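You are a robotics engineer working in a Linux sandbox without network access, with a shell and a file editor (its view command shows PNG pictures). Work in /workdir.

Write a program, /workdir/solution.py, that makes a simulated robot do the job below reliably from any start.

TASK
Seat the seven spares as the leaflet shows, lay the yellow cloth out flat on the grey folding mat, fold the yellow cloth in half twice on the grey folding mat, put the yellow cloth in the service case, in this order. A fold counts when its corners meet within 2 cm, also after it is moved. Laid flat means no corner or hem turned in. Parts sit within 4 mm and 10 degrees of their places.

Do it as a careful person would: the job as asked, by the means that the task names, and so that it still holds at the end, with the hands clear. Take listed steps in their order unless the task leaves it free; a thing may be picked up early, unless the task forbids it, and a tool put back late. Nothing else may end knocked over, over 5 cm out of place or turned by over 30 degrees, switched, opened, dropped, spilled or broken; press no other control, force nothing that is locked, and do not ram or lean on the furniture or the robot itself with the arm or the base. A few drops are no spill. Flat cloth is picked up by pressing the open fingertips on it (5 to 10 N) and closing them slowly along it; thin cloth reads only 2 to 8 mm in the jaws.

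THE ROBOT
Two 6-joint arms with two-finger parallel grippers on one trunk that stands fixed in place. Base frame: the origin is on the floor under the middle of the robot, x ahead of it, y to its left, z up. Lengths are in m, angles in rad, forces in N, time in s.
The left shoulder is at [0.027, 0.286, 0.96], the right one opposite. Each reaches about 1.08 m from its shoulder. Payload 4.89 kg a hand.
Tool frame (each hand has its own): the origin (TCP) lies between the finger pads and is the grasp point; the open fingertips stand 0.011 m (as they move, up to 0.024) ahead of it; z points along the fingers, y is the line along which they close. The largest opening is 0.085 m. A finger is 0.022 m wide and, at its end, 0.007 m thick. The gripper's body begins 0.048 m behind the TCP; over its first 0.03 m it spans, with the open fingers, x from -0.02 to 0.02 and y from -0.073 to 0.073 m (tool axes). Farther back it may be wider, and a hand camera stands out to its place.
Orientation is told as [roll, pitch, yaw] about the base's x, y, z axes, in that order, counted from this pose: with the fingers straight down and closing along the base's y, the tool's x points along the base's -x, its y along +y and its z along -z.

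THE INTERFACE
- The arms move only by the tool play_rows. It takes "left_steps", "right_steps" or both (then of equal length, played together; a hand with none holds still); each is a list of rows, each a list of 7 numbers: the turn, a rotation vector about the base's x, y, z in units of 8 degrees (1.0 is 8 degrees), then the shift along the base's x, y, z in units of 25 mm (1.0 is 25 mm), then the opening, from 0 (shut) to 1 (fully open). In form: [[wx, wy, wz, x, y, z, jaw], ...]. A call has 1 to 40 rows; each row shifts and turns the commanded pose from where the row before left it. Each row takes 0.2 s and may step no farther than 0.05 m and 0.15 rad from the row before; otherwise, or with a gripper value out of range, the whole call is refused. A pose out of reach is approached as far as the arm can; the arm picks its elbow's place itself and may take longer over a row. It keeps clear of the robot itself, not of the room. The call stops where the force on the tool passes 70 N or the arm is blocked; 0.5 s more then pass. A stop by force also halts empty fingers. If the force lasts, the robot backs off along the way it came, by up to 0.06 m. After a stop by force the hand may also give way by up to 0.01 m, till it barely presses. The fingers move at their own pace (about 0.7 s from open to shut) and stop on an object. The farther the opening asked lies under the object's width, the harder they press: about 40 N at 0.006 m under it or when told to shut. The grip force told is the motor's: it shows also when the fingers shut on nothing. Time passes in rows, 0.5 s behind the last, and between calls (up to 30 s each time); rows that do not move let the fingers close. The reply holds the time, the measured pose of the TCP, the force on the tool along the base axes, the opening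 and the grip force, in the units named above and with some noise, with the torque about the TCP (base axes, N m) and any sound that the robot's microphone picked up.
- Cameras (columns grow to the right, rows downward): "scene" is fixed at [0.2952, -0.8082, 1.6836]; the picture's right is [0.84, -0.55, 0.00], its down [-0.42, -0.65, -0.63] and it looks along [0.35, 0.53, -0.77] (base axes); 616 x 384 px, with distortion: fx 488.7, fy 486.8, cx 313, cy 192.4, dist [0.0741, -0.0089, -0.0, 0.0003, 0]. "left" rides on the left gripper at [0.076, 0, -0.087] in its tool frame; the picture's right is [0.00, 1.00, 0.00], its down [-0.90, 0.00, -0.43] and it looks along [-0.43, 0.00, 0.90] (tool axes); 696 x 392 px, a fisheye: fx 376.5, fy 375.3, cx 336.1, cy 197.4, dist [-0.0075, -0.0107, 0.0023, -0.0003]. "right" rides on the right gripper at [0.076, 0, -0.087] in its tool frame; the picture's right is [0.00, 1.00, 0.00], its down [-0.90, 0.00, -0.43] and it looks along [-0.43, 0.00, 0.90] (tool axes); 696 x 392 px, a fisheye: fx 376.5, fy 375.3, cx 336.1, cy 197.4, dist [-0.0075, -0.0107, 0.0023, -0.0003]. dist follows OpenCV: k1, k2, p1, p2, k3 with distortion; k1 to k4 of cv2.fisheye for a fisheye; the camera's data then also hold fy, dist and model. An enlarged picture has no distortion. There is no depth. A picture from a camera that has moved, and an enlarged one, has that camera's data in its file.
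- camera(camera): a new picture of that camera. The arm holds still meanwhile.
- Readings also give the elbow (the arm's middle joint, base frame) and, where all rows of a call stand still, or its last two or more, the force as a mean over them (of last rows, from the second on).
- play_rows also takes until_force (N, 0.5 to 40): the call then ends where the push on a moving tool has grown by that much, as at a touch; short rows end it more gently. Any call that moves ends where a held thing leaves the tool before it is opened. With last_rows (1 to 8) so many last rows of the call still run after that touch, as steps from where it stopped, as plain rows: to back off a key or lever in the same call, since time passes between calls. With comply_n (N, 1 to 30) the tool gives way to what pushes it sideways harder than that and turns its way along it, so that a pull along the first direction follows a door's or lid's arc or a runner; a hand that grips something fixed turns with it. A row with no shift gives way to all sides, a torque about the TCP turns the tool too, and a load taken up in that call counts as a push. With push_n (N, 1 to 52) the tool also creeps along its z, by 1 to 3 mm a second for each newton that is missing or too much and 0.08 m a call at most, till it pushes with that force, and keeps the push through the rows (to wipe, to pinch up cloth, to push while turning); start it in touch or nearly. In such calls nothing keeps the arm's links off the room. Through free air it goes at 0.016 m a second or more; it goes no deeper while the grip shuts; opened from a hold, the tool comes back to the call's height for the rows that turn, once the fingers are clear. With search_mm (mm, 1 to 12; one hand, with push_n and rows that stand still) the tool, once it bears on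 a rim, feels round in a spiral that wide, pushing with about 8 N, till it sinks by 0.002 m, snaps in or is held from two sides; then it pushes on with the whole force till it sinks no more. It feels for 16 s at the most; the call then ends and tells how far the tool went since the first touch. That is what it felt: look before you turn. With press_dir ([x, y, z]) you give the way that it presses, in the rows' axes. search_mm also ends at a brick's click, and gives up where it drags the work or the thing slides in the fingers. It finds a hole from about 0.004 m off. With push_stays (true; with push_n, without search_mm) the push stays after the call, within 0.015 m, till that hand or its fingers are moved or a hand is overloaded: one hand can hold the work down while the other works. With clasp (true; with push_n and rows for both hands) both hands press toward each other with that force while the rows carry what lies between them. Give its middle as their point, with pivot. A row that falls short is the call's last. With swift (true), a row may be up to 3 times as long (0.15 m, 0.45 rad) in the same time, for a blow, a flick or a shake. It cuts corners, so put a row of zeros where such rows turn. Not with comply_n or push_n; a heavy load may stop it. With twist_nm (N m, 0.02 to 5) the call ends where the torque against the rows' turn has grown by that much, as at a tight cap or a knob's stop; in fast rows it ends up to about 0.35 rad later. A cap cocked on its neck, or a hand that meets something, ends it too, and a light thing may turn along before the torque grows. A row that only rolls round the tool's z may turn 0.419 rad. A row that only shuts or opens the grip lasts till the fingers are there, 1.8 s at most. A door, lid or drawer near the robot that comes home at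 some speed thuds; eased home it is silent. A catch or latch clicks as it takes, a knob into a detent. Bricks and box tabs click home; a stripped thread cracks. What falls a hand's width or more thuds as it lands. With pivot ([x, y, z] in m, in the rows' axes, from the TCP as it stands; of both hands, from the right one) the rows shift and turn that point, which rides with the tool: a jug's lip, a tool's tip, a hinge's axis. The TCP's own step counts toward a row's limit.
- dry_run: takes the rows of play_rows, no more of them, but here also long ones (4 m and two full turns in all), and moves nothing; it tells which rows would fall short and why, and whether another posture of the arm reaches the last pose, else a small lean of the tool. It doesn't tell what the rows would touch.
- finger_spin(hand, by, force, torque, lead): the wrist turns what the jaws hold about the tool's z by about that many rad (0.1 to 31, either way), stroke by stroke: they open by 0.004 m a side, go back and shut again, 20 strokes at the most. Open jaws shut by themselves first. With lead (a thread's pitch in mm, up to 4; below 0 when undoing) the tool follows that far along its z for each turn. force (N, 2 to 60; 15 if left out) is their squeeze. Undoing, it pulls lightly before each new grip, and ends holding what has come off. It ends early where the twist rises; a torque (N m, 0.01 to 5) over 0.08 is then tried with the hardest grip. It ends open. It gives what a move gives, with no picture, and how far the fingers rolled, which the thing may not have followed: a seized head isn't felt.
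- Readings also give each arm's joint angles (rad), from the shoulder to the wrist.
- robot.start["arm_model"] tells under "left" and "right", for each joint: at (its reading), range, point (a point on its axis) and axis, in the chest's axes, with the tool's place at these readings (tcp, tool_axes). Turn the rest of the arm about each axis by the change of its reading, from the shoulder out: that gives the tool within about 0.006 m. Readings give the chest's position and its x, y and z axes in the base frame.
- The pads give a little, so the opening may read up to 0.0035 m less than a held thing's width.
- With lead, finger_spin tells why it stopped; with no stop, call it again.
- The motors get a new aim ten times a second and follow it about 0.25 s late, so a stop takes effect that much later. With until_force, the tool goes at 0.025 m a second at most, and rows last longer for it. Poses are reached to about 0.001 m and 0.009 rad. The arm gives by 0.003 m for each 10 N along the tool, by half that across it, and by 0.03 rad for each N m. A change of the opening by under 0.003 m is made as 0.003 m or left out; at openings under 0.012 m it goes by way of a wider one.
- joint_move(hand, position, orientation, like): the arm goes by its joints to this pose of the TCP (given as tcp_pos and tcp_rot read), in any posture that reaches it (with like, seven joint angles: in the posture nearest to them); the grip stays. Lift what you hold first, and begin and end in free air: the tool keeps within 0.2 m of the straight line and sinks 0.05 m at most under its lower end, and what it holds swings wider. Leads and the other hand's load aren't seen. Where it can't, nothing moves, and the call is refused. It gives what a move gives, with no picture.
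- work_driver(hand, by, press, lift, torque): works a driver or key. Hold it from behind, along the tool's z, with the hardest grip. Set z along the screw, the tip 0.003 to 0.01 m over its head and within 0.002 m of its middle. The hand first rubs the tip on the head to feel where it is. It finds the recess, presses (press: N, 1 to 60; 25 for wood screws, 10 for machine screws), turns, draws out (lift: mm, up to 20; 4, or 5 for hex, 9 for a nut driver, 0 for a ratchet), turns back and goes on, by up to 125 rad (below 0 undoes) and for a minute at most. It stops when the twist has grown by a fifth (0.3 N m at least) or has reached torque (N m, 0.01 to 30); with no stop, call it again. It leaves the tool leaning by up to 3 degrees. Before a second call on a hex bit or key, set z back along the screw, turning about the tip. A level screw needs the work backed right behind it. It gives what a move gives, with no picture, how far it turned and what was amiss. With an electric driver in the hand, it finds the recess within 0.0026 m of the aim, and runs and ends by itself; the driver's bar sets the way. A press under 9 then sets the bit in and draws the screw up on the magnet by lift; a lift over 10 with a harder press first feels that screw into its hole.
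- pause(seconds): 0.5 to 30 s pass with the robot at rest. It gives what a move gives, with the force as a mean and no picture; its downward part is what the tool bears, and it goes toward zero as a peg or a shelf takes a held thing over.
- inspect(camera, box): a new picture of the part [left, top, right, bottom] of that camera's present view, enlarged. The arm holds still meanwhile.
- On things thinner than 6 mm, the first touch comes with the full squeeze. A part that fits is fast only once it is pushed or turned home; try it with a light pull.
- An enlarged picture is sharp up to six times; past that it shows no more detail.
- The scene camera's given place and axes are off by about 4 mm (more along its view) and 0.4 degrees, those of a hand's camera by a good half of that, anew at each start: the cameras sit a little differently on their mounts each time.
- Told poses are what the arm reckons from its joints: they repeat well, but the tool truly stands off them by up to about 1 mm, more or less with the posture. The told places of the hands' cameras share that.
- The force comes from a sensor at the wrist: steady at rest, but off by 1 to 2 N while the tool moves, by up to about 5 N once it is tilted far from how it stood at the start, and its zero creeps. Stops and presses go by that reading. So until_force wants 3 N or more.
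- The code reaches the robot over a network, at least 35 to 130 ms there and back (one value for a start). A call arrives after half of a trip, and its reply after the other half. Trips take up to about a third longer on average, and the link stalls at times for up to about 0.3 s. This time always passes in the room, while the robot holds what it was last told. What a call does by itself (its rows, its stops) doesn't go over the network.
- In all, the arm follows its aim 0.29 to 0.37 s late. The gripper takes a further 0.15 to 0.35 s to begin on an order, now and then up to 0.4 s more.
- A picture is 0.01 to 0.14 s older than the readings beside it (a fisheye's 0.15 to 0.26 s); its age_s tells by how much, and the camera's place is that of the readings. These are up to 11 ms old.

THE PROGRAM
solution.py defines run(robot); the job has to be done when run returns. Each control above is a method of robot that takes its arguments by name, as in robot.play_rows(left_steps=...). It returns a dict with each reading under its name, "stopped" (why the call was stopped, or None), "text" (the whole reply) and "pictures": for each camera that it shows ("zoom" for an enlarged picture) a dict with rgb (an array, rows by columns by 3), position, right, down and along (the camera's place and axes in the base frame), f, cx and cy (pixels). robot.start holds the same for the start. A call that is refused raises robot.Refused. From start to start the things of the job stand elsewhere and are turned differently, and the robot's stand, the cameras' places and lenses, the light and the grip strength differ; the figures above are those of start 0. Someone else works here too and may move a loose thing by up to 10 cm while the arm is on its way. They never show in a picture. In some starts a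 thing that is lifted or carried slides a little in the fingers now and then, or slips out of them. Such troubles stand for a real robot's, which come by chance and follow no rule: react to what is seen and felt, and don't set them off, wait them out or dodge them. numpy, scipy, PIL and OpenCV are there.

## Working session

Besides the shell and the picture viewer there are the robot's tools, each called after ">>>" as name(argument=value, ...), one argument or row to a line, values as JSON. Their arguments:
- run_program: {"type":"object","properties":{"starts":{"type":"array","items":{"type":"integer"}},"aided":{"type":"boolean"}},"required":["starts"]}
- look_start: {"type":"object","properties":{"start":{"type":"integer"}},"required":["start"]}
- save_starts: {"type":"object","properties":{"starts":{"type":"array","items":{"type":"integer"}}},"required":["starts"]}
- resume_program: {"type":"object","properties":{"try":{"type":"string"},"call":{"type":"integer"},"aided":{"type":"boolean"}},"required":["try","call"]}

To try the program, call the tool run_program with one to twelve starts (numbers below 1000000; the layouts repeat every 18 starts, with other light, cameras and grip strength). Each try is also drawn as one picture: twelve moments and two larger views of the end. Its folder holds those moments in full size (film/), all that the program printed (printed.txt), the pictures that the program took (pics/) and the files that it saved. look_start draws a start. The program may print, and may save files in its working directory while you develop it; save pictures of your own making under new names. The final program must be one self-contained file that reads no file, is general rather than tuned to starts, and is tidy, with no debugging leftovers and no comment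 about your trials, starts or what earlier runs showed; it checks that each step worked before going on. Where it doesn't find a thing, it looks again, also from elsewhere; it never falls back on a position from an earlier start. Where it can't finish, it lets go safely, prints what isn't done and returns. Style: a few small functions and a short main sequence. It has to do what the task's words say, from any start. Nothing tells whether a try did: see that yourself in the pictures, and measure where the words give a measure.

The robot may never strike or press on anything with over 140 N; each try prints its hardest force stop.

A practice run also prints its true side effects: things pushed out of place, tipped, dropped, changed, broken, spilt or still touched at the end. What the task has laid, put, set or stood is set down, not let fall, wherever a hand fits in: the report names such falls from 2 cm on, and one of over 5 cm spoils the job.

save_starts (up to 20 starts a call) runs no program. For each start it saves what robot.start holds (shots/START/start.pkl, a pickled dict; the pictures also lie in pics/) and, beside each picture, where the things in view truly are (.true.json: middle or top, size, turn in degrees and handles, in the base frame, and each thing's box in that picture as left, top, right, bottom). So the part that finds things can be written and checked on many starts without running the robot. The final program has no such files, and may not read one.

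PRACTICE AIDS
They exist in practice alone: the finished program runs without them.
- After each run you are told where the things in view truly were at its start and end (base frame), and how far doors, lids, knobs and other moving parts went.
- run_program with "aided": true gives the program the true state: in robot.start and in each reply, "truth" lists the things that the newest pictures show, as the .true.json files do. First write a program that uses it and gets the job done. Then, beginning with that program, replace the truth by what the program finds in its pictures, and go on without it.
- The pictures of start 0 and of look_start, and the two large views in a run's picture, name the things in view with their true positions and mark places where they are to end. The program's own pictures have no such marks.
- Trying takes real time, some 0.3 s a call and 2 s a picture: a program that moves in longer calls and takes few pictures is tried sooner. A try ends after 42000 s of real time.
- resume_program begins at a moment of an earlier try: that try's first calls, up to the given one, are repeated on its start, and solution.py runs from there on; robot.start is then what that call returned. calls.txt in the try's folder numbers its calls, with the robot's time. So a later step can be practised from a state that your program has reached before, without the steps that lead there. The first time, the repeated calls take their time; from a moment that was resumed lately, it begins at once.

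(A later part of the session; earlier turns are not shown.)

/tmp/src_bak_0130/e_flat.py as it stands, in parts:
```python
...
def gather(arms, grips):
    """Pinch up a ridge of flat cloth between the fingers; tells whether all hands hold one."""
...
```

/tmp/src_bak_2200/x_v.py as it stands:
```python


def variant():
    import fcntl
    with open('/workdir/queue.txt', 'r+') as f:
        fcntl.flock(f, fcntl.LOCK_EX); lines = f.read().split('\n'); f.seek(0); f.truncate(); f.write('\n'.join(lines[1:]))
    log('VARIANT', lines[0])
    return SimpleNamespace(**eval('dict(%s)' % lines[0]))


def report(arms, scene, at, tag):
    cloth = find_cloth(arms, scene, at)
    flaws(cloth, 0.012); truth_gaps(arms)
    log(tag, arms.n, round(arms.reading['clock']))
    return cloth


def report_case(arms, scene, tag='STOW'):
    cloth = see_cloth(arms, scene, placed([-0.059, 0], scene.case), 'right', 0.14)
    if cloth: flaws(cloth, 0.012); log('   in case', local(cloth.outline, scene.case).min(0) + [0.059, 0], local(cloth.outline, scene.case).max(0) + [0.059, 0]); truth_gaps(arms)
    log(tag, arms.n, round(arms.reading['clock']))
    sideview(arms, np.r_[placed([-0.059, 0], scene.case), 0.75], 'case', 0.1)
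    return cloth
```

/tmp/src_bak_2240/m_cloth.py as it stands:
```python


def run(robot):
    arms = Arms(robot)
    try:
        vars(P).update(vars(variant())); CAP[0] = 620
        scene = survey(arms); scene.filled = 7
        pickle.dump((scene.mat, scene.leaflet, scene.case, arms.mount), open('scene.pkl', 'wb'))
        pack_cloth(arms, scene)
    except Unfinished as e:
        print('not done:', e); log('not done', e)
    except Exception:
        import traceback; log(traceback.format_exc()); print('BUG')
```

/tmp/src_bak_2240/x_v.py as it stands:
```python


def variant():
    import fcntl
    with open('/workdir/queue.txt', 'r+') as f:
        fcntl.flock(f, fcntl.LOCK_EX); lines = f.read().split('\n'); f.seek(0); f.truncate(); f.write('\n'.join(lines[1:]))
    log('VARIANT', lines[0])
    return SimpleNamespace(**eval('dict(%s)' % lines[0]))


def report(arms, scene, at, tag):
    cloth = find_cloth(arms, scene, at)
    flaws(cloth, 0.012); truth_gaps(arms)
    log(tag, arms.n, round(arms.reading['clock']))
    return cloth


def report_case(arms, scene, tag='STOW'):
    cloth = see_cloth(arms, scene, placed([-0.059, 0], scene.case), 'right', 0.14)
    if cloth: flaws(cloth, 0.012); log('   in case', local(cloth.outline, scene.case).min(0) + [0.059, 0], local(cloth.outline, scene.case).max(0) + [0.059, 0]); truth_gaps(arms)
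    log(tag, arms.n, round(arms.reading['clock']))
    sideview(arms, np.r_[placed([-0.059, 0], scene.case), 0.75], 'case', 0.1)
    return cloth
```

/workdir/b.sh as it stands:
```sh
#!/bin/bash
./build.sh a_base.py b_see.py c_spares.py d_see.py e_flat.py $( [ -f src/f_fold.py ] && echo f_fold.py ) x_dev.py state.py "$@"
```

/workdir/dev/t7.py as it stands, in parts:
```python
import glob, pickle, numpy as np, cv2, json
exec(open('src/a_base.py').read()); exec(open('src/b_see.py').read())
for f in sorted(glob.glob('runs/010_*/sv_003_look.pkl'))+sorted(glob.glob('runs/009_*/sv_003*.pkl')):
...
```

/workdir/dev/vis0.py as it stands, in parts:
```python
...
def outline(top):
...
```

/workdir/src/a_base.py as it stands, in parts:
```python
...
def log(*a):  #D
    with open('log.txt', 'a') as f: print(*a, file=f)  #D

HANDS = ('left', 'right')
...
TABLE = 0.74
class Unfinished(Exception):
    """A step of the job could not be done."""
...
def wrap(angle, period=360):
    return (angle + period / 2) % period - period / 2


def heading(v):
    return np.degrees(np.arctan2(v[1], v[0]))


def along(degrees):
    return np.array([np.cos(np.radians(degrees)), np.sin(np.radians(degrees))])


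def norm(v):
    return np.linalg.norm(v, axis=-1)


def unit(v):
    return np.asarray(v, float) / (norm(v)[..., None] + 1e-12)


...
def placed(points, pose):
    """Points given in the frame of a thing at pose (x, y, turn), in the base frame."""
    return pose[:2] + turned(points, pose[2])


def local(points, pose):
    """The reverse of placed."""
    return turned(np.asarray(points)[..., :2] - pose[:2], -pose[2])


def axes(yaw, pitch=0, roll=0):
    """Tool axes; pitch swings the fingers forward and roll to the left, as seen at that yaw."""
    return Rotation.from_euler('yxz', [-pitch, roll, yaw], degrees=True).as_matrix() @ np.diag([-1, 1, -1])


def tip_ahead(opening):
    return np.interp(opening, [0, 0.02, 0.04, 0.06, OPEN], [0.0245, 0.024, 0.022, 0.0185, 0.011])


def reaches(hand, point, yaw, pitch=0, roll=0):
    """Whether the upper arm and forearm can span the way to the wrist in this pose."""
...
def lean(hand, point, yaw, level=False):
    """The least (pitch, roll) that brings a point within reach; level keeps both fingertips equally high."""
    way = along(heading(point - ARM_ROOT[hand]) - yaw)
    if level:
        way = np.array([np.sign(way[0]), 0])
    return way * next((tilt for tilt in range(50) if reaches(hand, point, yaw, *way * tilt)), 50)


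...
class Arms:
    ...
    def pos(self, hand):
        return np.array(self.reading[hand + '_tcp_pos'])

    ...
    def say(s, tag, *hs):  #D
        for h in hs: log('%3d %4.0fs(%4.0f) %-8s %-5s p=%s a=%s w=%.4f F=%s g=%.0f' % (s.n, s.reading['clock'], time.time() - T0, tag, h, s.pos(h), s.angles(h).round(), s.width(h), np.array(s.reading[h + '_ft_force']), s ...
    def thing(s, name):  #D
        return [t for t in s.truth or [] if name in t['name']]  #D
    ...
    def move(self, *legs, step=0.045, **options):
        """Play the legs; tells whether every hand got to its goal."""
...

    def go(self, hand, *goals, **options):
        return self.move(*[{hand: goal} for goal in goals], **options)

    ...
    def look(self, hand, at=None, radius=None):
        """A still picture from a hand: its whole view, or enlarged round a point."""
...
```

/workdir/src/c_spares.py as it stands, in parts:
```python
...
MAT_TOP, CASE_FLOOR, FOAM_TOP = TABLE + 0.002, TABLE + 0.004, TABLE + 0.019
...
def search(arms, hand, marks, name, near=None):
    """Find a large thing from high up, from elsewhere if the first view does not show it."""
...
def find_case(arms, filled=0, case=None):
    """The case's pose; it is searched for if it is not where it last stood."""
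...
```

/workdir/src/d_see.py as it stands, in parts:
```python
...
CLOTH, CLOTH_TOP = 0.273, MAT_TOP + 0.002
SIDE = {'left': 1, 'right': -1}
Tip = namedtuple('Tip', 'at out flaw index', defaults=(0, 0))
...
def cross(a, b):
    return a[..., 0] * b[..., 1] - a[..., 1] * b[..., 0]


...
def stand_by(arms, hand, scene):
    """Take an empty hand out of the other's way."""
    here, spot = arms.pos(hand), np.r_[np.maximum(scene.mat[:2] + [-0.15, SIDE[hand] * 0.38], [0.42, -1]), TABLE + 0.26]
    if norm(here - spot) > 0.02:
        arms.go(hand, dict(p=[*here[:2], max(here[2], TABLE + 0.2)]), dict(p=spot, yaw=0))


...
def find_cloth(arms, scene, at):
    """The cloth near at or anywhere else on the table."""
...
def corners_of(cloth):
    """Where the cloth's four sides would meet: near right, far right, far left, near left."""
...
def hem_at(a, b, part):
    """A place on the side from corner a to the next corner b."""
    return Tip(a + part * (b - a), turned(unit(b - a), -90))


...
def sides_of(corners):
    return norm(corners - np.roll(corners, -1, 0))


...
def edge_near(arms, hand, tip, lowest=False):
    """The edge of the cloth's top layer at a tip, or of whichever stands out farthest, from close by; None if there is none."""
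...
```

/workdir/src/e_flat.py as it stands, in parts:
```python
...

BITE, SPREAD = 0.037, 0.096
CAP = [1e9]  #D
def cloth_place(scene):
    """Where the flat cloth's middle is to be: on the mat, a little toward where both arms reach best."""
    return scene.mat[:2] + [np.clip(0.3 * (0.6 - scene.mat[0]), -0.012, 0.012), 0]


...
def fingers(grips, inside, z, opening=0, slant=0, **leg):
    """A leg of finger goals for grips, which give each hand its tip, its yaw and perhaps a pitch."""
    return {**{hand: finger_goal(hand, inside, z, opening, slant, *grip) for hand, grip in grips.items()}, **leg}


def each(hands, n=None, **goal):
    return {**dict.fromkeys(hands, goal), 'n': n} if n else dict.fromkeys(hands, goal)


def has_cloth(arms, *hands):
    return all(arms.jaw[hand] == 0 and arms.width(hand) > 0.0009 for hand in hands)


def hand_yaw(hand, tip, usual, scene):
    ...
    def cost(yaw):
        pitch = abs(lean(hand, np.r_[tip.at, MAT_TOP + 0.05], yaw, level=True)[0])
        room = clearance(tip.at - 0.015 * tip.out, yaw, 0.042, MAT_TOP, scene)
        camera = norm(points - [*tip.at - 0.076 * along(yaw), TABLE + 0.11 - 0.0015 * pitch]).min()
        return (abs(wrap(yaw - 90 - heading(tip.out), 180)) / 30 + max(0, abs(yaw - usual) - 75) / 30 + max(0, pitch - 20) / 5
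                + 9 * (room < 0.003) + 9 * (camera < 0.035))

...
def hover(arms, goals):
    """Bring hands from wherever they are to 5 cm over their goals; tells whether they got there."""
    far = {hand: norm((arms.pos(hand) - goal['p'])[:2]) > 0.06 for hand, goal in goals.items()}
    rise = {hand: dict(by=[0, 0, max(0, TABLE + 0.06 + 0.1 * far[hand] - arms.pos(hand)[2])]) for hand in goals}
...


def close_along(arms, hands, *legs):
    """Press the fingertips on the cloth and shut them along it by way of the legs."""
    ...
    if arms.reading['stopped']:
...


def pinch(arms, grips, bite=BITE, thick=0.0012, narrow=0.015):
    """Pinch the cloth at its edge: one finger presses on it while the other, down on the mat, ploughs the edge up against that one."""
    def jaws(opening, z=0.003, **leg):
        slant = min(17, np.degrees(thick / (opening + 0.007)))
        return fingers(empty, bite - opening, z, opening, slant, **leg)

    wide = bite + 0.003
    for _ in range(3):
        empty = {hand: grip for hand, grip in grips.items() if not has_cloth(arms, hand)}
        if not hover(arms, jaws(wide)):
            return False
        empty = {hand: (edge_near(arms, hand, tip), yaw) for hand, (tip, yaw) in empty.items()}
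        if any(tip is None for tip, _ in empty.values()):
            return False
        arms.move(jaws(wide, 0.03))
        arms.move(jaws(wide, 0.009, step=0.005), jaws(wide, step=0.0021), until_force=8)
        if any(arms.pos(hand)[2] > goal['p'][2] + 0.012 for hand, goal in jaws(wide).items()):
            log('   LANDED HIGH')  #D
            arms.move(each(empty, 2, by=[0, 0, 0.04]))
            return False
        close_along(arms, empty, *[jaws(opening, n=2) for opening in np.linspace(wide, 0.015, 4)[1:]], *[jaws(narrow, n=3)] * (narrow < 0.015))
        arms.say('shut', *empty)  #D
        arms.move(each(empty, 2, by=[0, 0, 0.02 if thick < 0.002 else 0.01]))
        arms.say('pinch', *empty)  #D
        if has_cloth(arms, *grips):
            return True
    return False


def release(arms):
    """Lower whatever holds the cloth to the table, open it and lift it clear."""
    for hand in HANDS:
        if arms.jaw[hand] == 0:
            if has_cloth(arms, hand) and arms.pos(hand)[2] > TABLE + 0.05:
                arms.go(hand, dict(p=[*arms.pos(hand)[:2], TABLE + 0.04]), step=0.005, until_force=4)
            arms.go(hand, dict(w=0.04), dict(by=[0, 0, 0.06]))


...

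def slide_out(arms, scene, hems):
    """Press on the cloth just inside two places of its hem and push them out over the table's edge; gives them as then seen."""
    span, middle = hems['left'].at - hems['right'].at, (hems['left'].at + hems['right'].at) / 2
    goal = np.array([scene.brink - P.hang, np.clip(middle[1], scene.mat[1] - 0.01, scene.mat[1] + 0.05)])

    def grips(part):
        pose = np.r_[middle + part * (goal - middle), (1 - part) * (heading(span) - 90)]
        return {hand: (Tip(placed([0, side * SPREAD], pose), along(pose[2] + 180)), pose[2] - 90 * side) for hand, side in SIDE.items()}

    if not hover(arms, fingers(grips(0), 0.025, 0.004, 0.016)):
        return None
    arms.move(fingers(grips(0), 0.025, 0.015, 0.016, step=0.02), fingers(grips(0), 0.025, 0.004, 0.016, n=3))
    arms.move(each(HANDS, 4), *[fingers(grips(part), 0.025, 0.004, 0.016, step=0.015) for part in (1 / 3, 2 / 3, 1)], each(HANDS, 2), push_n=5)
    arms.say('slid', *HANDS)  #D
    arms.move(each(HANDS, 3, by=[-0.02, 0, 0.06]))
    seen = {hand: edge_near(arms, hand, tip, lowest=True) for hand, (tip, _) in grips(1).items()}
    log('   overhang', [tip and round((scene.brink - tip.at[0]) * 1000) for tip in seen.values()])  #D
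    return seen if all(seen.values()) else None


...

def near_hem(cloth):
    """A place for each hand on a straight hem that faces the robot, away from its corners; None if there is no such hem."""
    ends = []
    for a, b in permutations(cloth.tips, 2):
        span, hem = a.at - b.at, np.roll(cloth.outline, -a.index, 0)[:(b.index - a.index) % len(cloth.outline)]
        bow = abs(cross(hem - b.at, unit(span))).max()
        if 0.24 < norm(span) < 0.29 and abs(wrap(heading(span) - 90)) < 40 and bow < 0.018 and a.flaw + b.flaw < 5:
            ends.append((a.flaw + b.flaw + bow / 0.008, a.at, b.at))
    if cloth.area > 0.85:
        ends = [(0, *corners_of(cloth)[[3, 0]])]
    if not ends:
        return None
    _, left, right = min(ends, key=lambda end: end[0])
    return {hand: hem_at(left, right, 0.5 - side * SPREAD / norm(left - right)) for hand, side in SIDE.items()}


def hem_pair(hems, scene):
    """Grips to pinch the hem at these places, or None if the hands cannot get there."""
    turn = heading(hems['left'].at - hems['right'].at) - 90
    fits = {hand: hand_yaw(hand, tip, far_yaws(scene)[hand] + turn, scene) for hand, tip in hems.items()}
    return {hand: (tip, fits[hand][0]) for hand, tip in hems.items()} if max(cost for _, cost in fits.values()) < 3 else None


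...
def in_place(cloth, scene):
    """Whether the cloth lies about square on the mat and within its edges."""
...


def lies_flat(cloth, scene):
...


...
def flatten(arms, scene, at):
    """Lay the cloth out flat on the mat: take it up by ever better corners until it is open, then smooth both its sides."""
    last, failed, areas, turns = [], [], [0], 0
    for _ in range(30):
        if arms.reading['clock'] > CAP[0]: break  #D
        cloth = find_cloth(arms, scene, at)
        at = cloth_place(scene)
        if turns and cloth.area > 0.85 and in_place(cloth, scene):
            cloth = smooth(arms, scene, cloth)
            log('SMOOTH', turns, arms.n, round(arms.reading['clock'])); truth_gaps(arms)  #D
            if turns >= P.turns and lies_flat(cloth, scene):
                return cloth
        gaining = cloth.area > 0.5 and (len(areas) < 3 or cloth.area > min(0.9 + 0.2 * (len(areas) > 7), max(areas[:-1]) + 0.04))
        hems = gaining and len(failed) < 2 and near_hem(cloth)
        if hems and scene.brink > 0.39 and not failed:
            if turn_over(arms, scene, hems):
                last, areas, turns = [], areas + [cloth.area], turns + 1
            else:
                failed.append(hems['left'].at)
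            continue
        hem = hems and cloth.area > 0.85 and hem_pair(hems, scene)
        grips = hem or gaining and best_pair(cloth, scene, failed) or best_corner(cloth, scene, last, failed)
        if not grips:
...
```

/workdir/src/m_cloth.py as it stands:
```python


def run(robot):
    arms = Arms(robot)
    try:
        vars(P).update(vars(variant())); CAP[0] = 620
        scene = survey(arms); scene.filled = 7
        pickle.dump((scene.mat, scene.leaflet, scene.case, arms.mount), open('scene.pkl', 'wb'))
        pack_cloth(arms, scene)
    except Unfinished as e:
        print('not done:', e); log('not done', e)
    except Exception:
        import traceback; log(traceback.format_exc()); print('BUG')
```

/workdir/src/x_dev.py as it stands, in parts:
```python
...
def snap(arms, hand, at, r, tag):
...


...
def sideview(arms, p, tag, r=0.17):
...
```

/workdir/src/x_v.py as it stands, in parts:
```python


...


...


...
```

```bash
cd /workdir && python3 - <<'EOF'
import re
s=open('src/a_base.py').read()
s=s.replace('''    def go(self, hand, *goals, **options):''','''    def can(self, *legs):
        """Whether the arms could play the legs."""
        rows, _ = self.rows(legs, 0.2)
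        self.n += 1  #D
        return 'fall short' not in self.robot.dry_run(**{hand + '_steps': rows[hand] for hand in rows})['text']

    def go(self, hand, *goals, **options):''')
open('src/a_base.py','w').write(s)

s=open('src/e_flat.py').read()
a=s.index('def slide_out('); b=s.index('def near_hem(')
s=s[:a]+'''def overhang(scene):
    """How far a hem is to stand out over the table's edge; less where the trunk leaves no room to slant the hands."""
    return P.hang if scene.brink > 0.35 else P.hang17


def hem_grip(left, right):
    """Each hand's y and pitch on the near hem: the wrists keep apart, and away from the left shoulder."""
    splay, away = np.clip(200 * (0.2 - left + right), 0, 25), np.clip(150 * (left - 0.12), 0, 15)
    return dict(left=(left, splay - away), right=(right, splay + away))


def on_hem(grip, x, z, slant, opening=0, shift=0, **leg):
    """A leg with both hands closing along x and slanted toward the robot, the nearer fingertips at x and z over the table."""
    cos, sin = along(slant)
    for hand, (y, pitch) in grip.items():
        yaw, roll = -90 * SIDE[hand], slant * SIDE[hand]
        tip = [x, y + shift, TABLE + z] + opening / 2 * np.array([cos, 0, sin]) - 0.011 * abs(along(pitch)[1]) * np.array([sin, 0, -cos])
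        leg[hand] = dict(p=tip - tip_ahead(opening) * axes(yaw, pitch, roll)[:, 2], yaw=yaw, tilt=(pitch, roll), w=opening)
    return leg


def least_slant(grip, x, shift, wanted):
    """The slant nearest to the wanted one with which both hands reach x."""
    return next((slant for slant in range(wanted, 50) if all(reaches(hand, goal['p'], goal['yaw'], *goal['tilt'])
                                                             for hand, goal in on_hem(grip, x, 0.04, slant, 0, shift).items())), 50)


def take_faces(arms, scene, grip, least=0.0009):
    """Scoop up the hem that overhangs the table's edge and grip it by its faces, which does not crease it.
    Gives the hands' slant, or None if they do not both hold at least that thickness."""
    def at(x, z, opening=0.06, **leg):
        return on_hem(grip, scene.brink + x, max(z, 0.004 - opening * along(slant)[1] + 0.002 * (slant > 20)), slant, opening, **leg)

    hang = overhang(scene)
    hover(arms, on_hem(grip, scene.brink, 0.03, 0, 0.06))
    for slant in range(45, 0, -5):
        if arms.can(at(-hang - 0.025, 0.03), at(-hang - 0.025, -0.024)):
            break
    arms.move(at(-hang - 0.025, 0.03), at(-hang - 0.025, -0.024), step=0.025)
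    arms.move(at(-0.012, -0.024), step=0.012, until_force=8)
    arms.move(at(-0.01, -0.009, 0.035, n=4), each(HANDS, 2), at(0.014 - hang, 0.001, 0.014, n=5), at(0.017 - hang, 0.0065, 0.004, n=1),
              each(HANDS, w=0), each(HANDS, 2))
    arms.say('faces%d' % slant, *HANDS)  #D
    if SNAP: [snap(arms, h, np.r_[scene.brink, grip[h][0], 0.75], 0.05, 'faces') for h in HANDS]  #D
    if min(map(arms.width, HANDS)) > least:
        return slant
    arms.move(at(-0.01, -0.009, 0.035, n=4), each(HANDS, 3), at(-hang - 0.025, -0.024), at(-hang - 0.025, 0.05), step=0.02)
    return None


def slide_out(arms, scene, hems, hang):
    """Press on the cloth just inside two places of its hem and push them out over the table's edge; gives them as then seen."""
    span, middle = hems['left'].at - hems['right'].at, (hems['left'].at + hems['right'].at) / 2
    goal = np.array([scene.brink - hang, np.clip(middle[1], scene.mat[1] - 0.01, scene.mat[1] + 0.03)])
    pitches = hem_grip(goal[1] + norm(span) / 2, goal[1] - norm(span) / 2)

    def grips(part):
        pose = np.r_[middle + part * (goal - middle), (1 - part) * (heading(span) - 90)]
        return {hand: (Tip(placed([0, side * norm(span) / 2], pose), along(pose[2] + 180)), pose[2] - 90 * side, pitches[hand][1])
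                for hand, side in SIDE.items()}

    if not hover(arms, fingers(grips(0), 0.025, 0.004, 0.016)):
        return None
    arms.move(fingers(grips(0), 0.025, 0.015, 0.016, step=0.02), fingers(grips(0), 0.025, 0.004, 0.016, n=3))
    arms.move(each(HANDS, 4), *[fingers(grips(part), 0.025, 0.004, 0.016, step=0.015) for part in (1 / 3, 2 / 3, 1)], each(HANDS, 2), push_n=5)
    arms.say('slid', *HANDS)  #D
    arms.move(each(HANDS, 3, by=[0, 0, 0.06]))
    seen = {hand: edge_near(arms, hand, tip, lowest=True) for hand, (tip, *_) in grips(1).items()}
    log('   overhang', [tip and round((scene.brink - tip.at[0]) * 1000) for tip in seen.values()], [[round((scene.brink - c[0]) * 1000), round((c[2] - 0.741) * 1000)] for t in arms.thing('yellow cloth') for c in t['own_corners'] if c[0] < scene.brink + 0.05])  #D
    return seen if all(seen.values()) else None


def turn_over(arms, scene, hems):
    """Take the near hem by its faces, let the cloth hang before the table and draw it onto the mat, other side up."""
    edge, hang, (x, y) = scene.brink, overhang(scene), cloth_place(scene)
    for goal in hang + 0.002, hang, hang - 0.004, hang - 0.008:
        hems = slide_out(arms, scene, hems, goal)
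        if not hems:
            return False
        grip = hem_grip(hems['left'].at[1], hems['right'].at[1])
        slant = all(-0.011 < edge - tip.at[0] - hang < 0.008 for tip in hems.values()) and take_faces(arms, scene, grip)
        if slant:
            break
    else:
        return False

    def at(x, z, slant=0, **leg):
        return on_hem(grip, x, z, slant, shift=shift, **leg)

    shift, end = y - (grip['left'][0] + grip['right'][0]) / 2, x + CLOTH / 2 - 0.012
    arms.move(on_hem(grip, edge + 0.03, 0.1, slant, step=0.02), at(edge + 0.08, 0.2, slant / 2), at(edge + 0.08, 0.3), step=0.035)
    arms.say('hung', *HANDS)  #D
    if has_cloth(arms, *HANDS):
        arms.move(at(edge - 0.04, 0.29), at(edge - 0.04, 0.12), at(edge + 0.05, 0.08), step=0.04)
    slant = least_slant(grip, end, shift, P.lay)
    arms.move(at(end - 0.06, 0.06, slant, step=0.03), at(end, 0.018, slant), step=0.015)
    arms.say('laid', *HANDS)  #D
    arms.move(each(HANDS, w=0.06), each(HANDS, 3), each(HANDS, 3, by=[0, 0, 0.04]))
    return True


'''+s[b:]
a=s.index('def near_hem('); b=s.index('def hem_pair(')
s=s[:a]+'''def near_hem(cloth):
    """A place for each hand on a straight hem that faces the robot; None if there is no such hem.
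    It is close to a corner that lies open, and leaves one that is turned in free to fall out."""
    ends = []
    for a, b in permutations(cloth.tips, 2):
        span, hem = a.at - b.at, np.roll(cloth.outline, -a.index, 0)[:(b.index - a.index) % len(cloth.outline)]
        bow = abs(cross(hem - b.at, unit(span))).max()
        if 0.24 < norm(span) < 0.29 and abs(wrap(heading(span) - 90)) < 40 and bow < 0.018 and a.flaw + b.flaw < 5:
            ends.append((a.flaw + b.flaw + bow / 0.008, a.at, b.at))
    if cloth.area > 0.85:
        ends = [(0, *corners_of(cloth)[[3, 0]])]
    if not ends:
        return None
    _, left, right = min(ends, key=lambda end: end[0])
    inside = [P.corner if any(tip.flaw < 2 and norm(tip.at - end) < 0.012 for tip in cloth.tips) else 0.04 for end in (left, right)]
    return dict(left=hem_at(left, right, inside[0] / norm(left - right)), right=hem_at(left, right, 1 - inside[1] / norm(left - right)))


'''+s[b:]
s=s.replace("BITE, SPREAD = 0.037, 0.096","BITE = 0.037")
s=s.replace("""                + 9 * (room < 0.003) + 9 * (camera < 0.035))""","""                + 9 * (room < 0.003 or camera < 0.035 or tip.at[0] < scene.brink + 0.015))""")
s=s.replace("if turns and cloth.area > 0.85 and in_place(cloth, scene):","if turns and cloth.area > 0.92 and in_place(cloth, scene):")
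s=s.replace("if hems and scene.brink > 0.39 and not failed:","if hems and scene.brink > P.brink and not failed:")
open('src/e_flat.py','w').write(s)
EOF
cp src/f_fold.py /tmp/f_fold_ridge.py
cat > src/f_fold.py <<'EOF'


# ---------------------------------------------------------------- folding and stowing the cloth

def drape(arms, scene, grips):
    """Lift the cloth by the ridge that both hands hold, so that its halves hang together, and draw it down toward the left."""
    span = grips['left'][0].at - grips['right'][0].at
    start = grips['right'][0].at + span / 2
    end = np.array([scene.brink - overhang(scene) + norm(span) / 2 + 0.009, scene.mat[1] + np.clip(0.03 - 0.3 * scene.mat[1], -0.005, 0.03)])

    def ridge(middle, turn):
        return {hand: (Tip(middle + SIDE[hand] * norm(span) / 2 * along(turn), along(turn + 90)), turn, pitch)
                for hand, (_, _, pitch) in grips.items()}

    crease = ridge(end, 0)
    arms.move(fingers(ridge(start, heading(span)), 0, 0.15, step=0.015), fingers(crease, 0.195, 0.15, 0, 25), step=0.02)
    arms.say('up', *HANDS)  #D
    if has_cloth(arms, *HANDS):
        path = (0.175, 0.135, 25), (0.127, 0.1, 25), (0.09, 0.068, 25), (0.055, 0.04, 32), (0.023, 0.014, 45)
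        arms.move(*[fingers(crease, inside, z, 0, slant) for inside, z, slant in path], step=0.015)
        arms.say('draped', *HANDS)  #D
        arms.move(fingers(crease, 0.023, 0.014, 0.04, 45, n=4), each(HANDS, 5), fingers(crease, -0.014, 0.014, 0.04, 45, n=5),
                  each(HANDS, 3), fingers(crease, -0.014, 0.06, 0.04, 20))


def fold_once(arms, scene, cloth):
    """Fold the flat cloth along its middle line from far to near; its near end comes to lie just over the table's edge."""
    near_right, far_right, far_left, near_left = corners_of(cloth)
    far, near = (far_right + far_left) / 2, (near_right + near_left) / 2
    yaw = heading(far - near)
    pitch = lean('left', np.r_[far - 0.011 * along(yaw), MAT_TOP + 0.06], yaw, level=True)[0]
    grips = dict(left=(hem_at(far, near, 0.04), yaw, pitch), right=(hem_at(far, near, 0.96), yaw, pitch))
    if gather(arms, grips):
        drape(arms, scene, grips)


def fold_again(arms, scene, cloth):
    """Take both layers of the doubled cloth's near end by their faces and lay them on its far end."""
    near_right, far_right, far_left, near_left = corners_of(cloth)
    grip = hem_grip(near_left[1] - P.crease, near_right[1] + 0.016)
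    slant = take_faces(arms, scene, grip, 0.0025)
    if slant:
        edge, shift, end = scene.brink, far_right[1] - near_right[1], far_right[0] - P.short
        middle, last = (edge + end) / 2, least_slant(grip, end, shift, -20)
        path = ((edge + 0.012, 0.035, slant), (edge + 0.05, 0.08, 0.6 * slant), (middle, 0.1, 0.2 * slant),
                (middle + 0.055, 0.075, last / 3), (end - 0.02, 0.04, 0.7 * last), (end, 0.014, last))
        arms.move(*[on_hem(grip, *pose, 0, shift * (pose[0] - edge) / (end - edge)) for pose in path], step=0.012)
        arms.say('over', *HANDS)  #D
        if SNAP: snap(arms, 'right', np.r_[end, grip['right'][0], 0.75], 0.05, 'over')  #D
        arms.move(each(HANDS, w=0.06), each(HANDS, 3), each(HANDS, 3, by=[0, 0, 0.05]))


def stow(arms, scene, cloth):
    """Pinch up all layers behind the second crease, draw the folded cloth over the case's wall and lay it in the large compartment."""
    stand_by(arms, 'left', scene)
    scene.case = find_case(arms, scene.filled, scene.case)
    tip = hem_at(*corners_of(cloth)[[3, 0]], 0.5)
    grip = {'right': (tip, heading(-tip.out) - 90)}
    goal = {'right': (Tip(placed([-0.059, -P.end], scene.case), along(scene.case[2] - 90)), scene.case[2])}
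    if not pinch(arms, grip, P.bite, P.thick):
        return
    arms.move(fingers(grip, 0.06, 0.06), fingers(grip, 0.09, 0.13), step=0.012)
    arms.move(fingers(goal, 0.26, 0.13), step=0.02)
    arms.say('hung', 'right')  #D
    arms.move(fingers(goal, 0.19, 0.075), fingers(goal, 0.06, 0.06), fingers(goal, 0.008, 0.035, step=0.01), step=0.015)
    arms.move(fingers(goal, 0, 0.009), step=0.005, until_force=5)
    arms.say('stowed', 'right')  #D
    if P.spread: arms.move(each(goal, 3), fingers(goal, -P.spread, 0.008, P.spread + 0.005, n=8), each(goal, 3), push_n=4)  #D
    else: arms.move(fingers(goal, -0.022, 0.013, 0.026, n=4), each(goal, 4))  #D
    arms.move(each(goal, 4, by=[0, 0, 0.07]))


def has_shape(cloth, deep, across, slack=0.012):
    """Whether the cloth covers just the rectangle that it should: layers that are out of line stand out of it."""
    misses = sides_of(corners_of(cloth)) - [deep, across, deep, across]
    log('   SHAPE', (misses * 1000).round(1), 'fill %.3f' % (cloth.area * CLOTH ** 2 / (across * deep)))  #D
    return abs(misses).max() < slack and cloth.area * CLOTH ** 2 > (deep - slack) * (across - slack)


def folds_seen(cloth, scene):
    """How often the cloth lies neatly folded: 0, 1 or 2 times on the mat, 3 for twice in the case; None if in no such way."""
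    if cloth.area < 0.4 and abs(local(cloth.outline, scene.case) + [0.059, 0]).max() < 0.095:
        return 3 if has_shape(cloth, 0.14, 0.14, 0.02) else None
    if cloth.area < 0.4:
        return 2 if in_place(cloth, scene) and has_shape(cloth, 0.14, 0.14) else None
    if cloth.area < 0.7:
        ready = abs(scene.brink - corners_of(cloth)[[0, 3], 0] - overhang(scene)).max() < 0.01
        return 1 if has_shape(cloth, 0.276, 0.139) and ready else None
    return 0 if lies_flat(cloth, scene) else None


def pack_cloth(arms, scene):
    """Flatten, fold twice and stow the cloth. A step that changed nothing is repeated; after one that spoilt it, all begins anew."""
    at = placed([0, 0.28], scene.mat)
    for _ in range(P.rounds):
        cloth, stage = flatten(arms, scene, at), 0
        log('FLAT', arms.n, round(arms.reading['clock'])); truth_gaps(arms)  #D
        for _ in range(7):
            (fold_once, fold_again, stow)[stage](arms, scene, cloth)
            release(arms)
            cloth = find_cloth(arms, scene, placed(*[([-0.1, -0.05], scene.mat), ([-0.03, -0.05], scene.mat), ([-0.059, 0], scene.case)][stage]))
            seen, at = folds_seen(cloth, scene), cloth.outline.mean(0)
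            log(('FOLD1', 'FOLD2', 'STOW')[stage], seen, arms.n, round(arms.reading['clock'])); truth_gaps(arms)  #D
            if SNAP: sideview(arms, np.r_[at, 0.75], 'f%d' % stage, 0.15 if stage == 0 else 0.1)  #D
            close_up(arms, cloth, [[0, 1], [1], [2]][stage], 'c%d' % stage)  #D
            if seen is None and cloth.area < (0.62, 0.34, 0)[stage] and P.force: seen = stage + 1  #D
            if seen not in (stage, stage + 1):
                break
            if seen == 3:
                return
            stage = seen
    raise Unfinished('the cloth could not be folded and stowed')
SNAP = 1; P = SimpleNamespace(rounds=1, force=1, hang=0.018, hang17=0.008, brink=0.35, turns=2, corner=0.021, lay=-15, bite=0.06, thick=0.0078, raised=0.005, crease=0.022, short=0.023, end=0.027, spread=0.035)  #D


def truth_gaps(arms):  #D
    for t in arms.thing('yellow cloth'):  #D
        C = np.array(t['own_corners']); P = (0, 1), (2, 3), (1, 2), (3, 0), (0, 2), (1, 3)  #D
        log('   GAPS', [round(norm(C[i] - C[j]) * 1000) for i, j in P], '2d', [round(norm((C[i] - C[j])[:2]) * 1000) for i, j in P], 'z', ((C[:, 2] - 0.743) * 1000).round(), t['lies_open'])  #D


def close_up(arms, cloth, ks, tag):  #D
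    h = 'left' if arms.pos('left')[2] > arms.pos('right')[2] else 'right'  #D
    for k in ks:  #D
        at = corners_of(cloth)[k]; pic = arms.look(h, np.r_[at, 0.748], 0.05)  #D
        pickle.dump((pic, at, corners_of(cloth), arms.thing('yellow cloth')), open('cu_%03d_%s_%d.pkl' % (arms.n, tag, k), 'wb'))  #D
EOF
python3 - <<'EOF'
s=open('/workdir/src/e_flat.py').read()
s=s.replace('''def pinch(arms, grips, bite=BITE, thick=0.0012, narrow=0.015):''','''def pinch(arms, grips, bite=BITE, thick=0.0012):''')
s=s.replace(", *[jaws(narrow, n=3)] * (narrow < 0.015))",")")
s=s.replace('''def release(arms):''','''def gather(arms, grips):
    """Pinch up a ridge of cloth across each tip; tells whether all hands hold one.
    The fingertips come down toward the hems, to sweep a curled one outward."""
    def at(back, z, **leg):
        moved = {hand: (tip._replace(at=tip.at + back * unit(middle - tip.at)), *rest) for hand, (tip, *rest) in empty.items()}
        return fingers(moved, -0.021, z, 0.042, **leg)

    middle = np.mean([tip.at for tip, *_ in grips.values()], 0)
    for _ in range(3):
        empty = {hand: grip for hand, grip in grips.items() if not has_cloth(arms, hand)}
        if not hover(arms, at(0, 0.004)):
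            return False
        arms.move(at(0.015, 0.022, step=0.015), at(0.015, 0.012, n=2), at(0.003, 0.005, n=4), at(0, 0.004, n=1), until_force=15)
        close_along(arms, empty, each(empty, 7, w=0.014))
        arms.move(each(empty, 3, by=[0, 0, 0.02]))
        arms.say('gathered', *empty)  #D
        if has_cloth(arms, *grips):
            return True
    return False


def release(arms):''')
open('/workdir/src/e_flat.py','w').write(s)
EOF
./b.sh x_v.py m_cloth.py; cat dev/story.sh
```

```text
1676 solution.py
#!/bin/bash
# one-line story per start
for d in runs/$1_start*; do echo "== $d"; grep -E "^(FLAT|FOLD|STOW|SMOOTH|not done)|GAPS|laid +left|trailed|overhang|faces +(left|right)|visit|STOPPED|SHORT|Traceback" $d/log.txt | python3 -c "
import sys,re
o=''
for l in sys.stdin:
    l=l.rstrip()
    if 'laid ' in l: o+='LAY(%s:%s) '%(l.split()[0],l.split()[1].split('(')[0])
    elif 'trailed' in l: o+='trail '
    elif 'overhang' in l: o+='oh'+l.split('overhang ')[1].replace(' ','')+' '
    elif ' faces ' in l: o+='w%.1f '%(1000*float(re.search(r'w=([\d.]+)',l).group(1)))
    elif 'visit' in l: o+='v%s '%l.split(']')[1].split()[1]
    elif 'GAPS' in l:
        if o.rstrip().split(' ')[-1].startswith(('SMOOTH','FLAT','FOLD','STOW')): o+=re.sub(r' +',' ',re.sub(r'2d.*z','z',l.replace('GAPS','')))+'\n   '
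    elif 'STOPPED' in l: o+='STOP(%s) '%l.split()[1]
    elif 'SHORT' in l: o+='SHORT(%s) '%l.split()[1]
    else: o+=l.split()[0]+':'+(l.split()[-2] if l[0]!='n' else '')+' '
print('   '+o)"; done
```

```bash
cd /workdir && sed -i 's/lay=-15/lay=0/' src/f_fold.py && cat > dev/story.py <<'EOF'
import sys, re, glob
for d in sorted(glob.glob('runs/%s_start*' % sys.argv[1]), key=lambda d: int(d.split('start')[1])):
    if len(sys.argv) > 2 and d.split('start')[1] not in sys.argv[2:]: continue
    s = int(d.split('start')[1]); o = ''; last = ''
    try: L = open(d + '/log.txt').read().split('\n')
    except FileNotFoundError: continue
    for l in L:
        w = l.split()
        if not w: continue
        wid = lambda: '%.1f' % (1000 * float(re.search(r'w=([\d.]+)', l).group(1)))
        if l.startswith('VARIANT'): o += '{' + l[8:] + '} '
        elif l.startswith('SEAT'): o += 's' if w[-1] == 'True' else 'S'
        elif re.search(r'laid +left', l): o += 'LAY(%s:%s) ' % (w[0], w[1].split('(')[0])
        elif ' trailed ' in l: o += 'trail '
        elif w[0] == 'overhang': o += 'oh' + l.split('overhang ')[1].split(']')[0].replace(' ', '') + '] '
        elif re.search(r' faces\d* +left', l): o += 'f%s:%s/' % (re.search(r'faces(\d*)', l).group(1), wid())
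        elif re.search(r' faces\d* +right', l): o += wid() + ' '
        elif re.search(r' (pinch|hung|stowed) +right', l) and last.startswith('FOLD2'): o += 'p' + wid() + ' '
        elif w[0] == 'visit': o += 'v%s ' % l.split(']')[1].split()[1]
        elif w[0] == 'GAPS' and pending:
            g = eval(l.split('GAPS')[1].split('2d')[0]); z = re.sub(r'[ .]+', ' ', l.split(' z ')[1].split(']')[0][1:]).strip()
            o += {'SMO': 'min%d z[%s] ' % (min(g), z), 'FLA': '\n      ', 'FOL': ('%s ' % sorted(g)[:2] if last == 'FOLD1' else '**%d** ' % max(g)) + 'z[%s] ' % z, 'STO': '**%d** z[%s]\n      ' % (max(g), z)}[last[:3]]; pending = False
        elif w[0] == 'STOPPED': o += 'STOP(%s) ' % w[1]
        elif w[0] == 'SHORT': o += 'short(%s) ' % w[1]
        elif w[0] == 'SOUND': o += 'SOUND(%s) ' % w[1]
        elif l.startswith('Traceback'): o += 'BUG '
        elif l.startswith('not done'): o += 'NOT DONE '
        elif l.startswith(('SMOOTH', 'FLAT', 'FOLD', 'STOW')): last = w[0]; pending = True; o += '%s%s(%s:%ss) ' % (w[0], '=' + w[1] if w[0][:2] in ('FO', 'ST') else '', w[-2], w[-1])
        if not last: pending = False
    print('%d/L%d' % (s, s % 18), o.rstrip())
EOF
python3 dev/story.py 098 59 61; ./b.sh x_v.py m_cloth.py; for i in $(seq 12); do echo "brink=0.2"; done > queue.txt
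```

```text
59/L5 {turns=2} trail LAY(75:124s) oh[7,7] oh[17,15] f:1.5/1.5 LAY(107:181s) v24 v5 v7 SMOOTH(138:245s) min259 z[0 3 0 0] oh[10,12] f:1.5/1.5 LAY(156:278s) v21 SMOOTH(171:310s) min269 z[3 0 6 6] FLAT(171:310s) 
      FOLD1=1(185:351s) [7, 10] z[9 2 0 0] FOLD2=2(220:430s) **18** z[0 7 4 3] p4.0 p4.0 STOW=None(241:465s) **14** z[2 8 5 4]
      NOT DONE
61/L7 {turns=2} trail LAY(75:132s) oh[7,11] oh[16,18] f:10.0/1.9 LAY(107:186s) v8 SMOOTH(125:222s) min271 z[0 0 0 5] oh[11,12] f:1.5/1.5 LAY(143:256s) SMOOTH(151:273s) min273 z[0 0 7 0] FLAT(151:273s) 
      FOLD1=1(165:314s) [2, 2] z[2 0 0 1] FOLD2=2(203:400s) **16** z[7 6 4 1] p9.6 p9.6 STOW=None(224:438s) **21** z[8 7 5 4]
      NOT DONE
1676 solution.py
```

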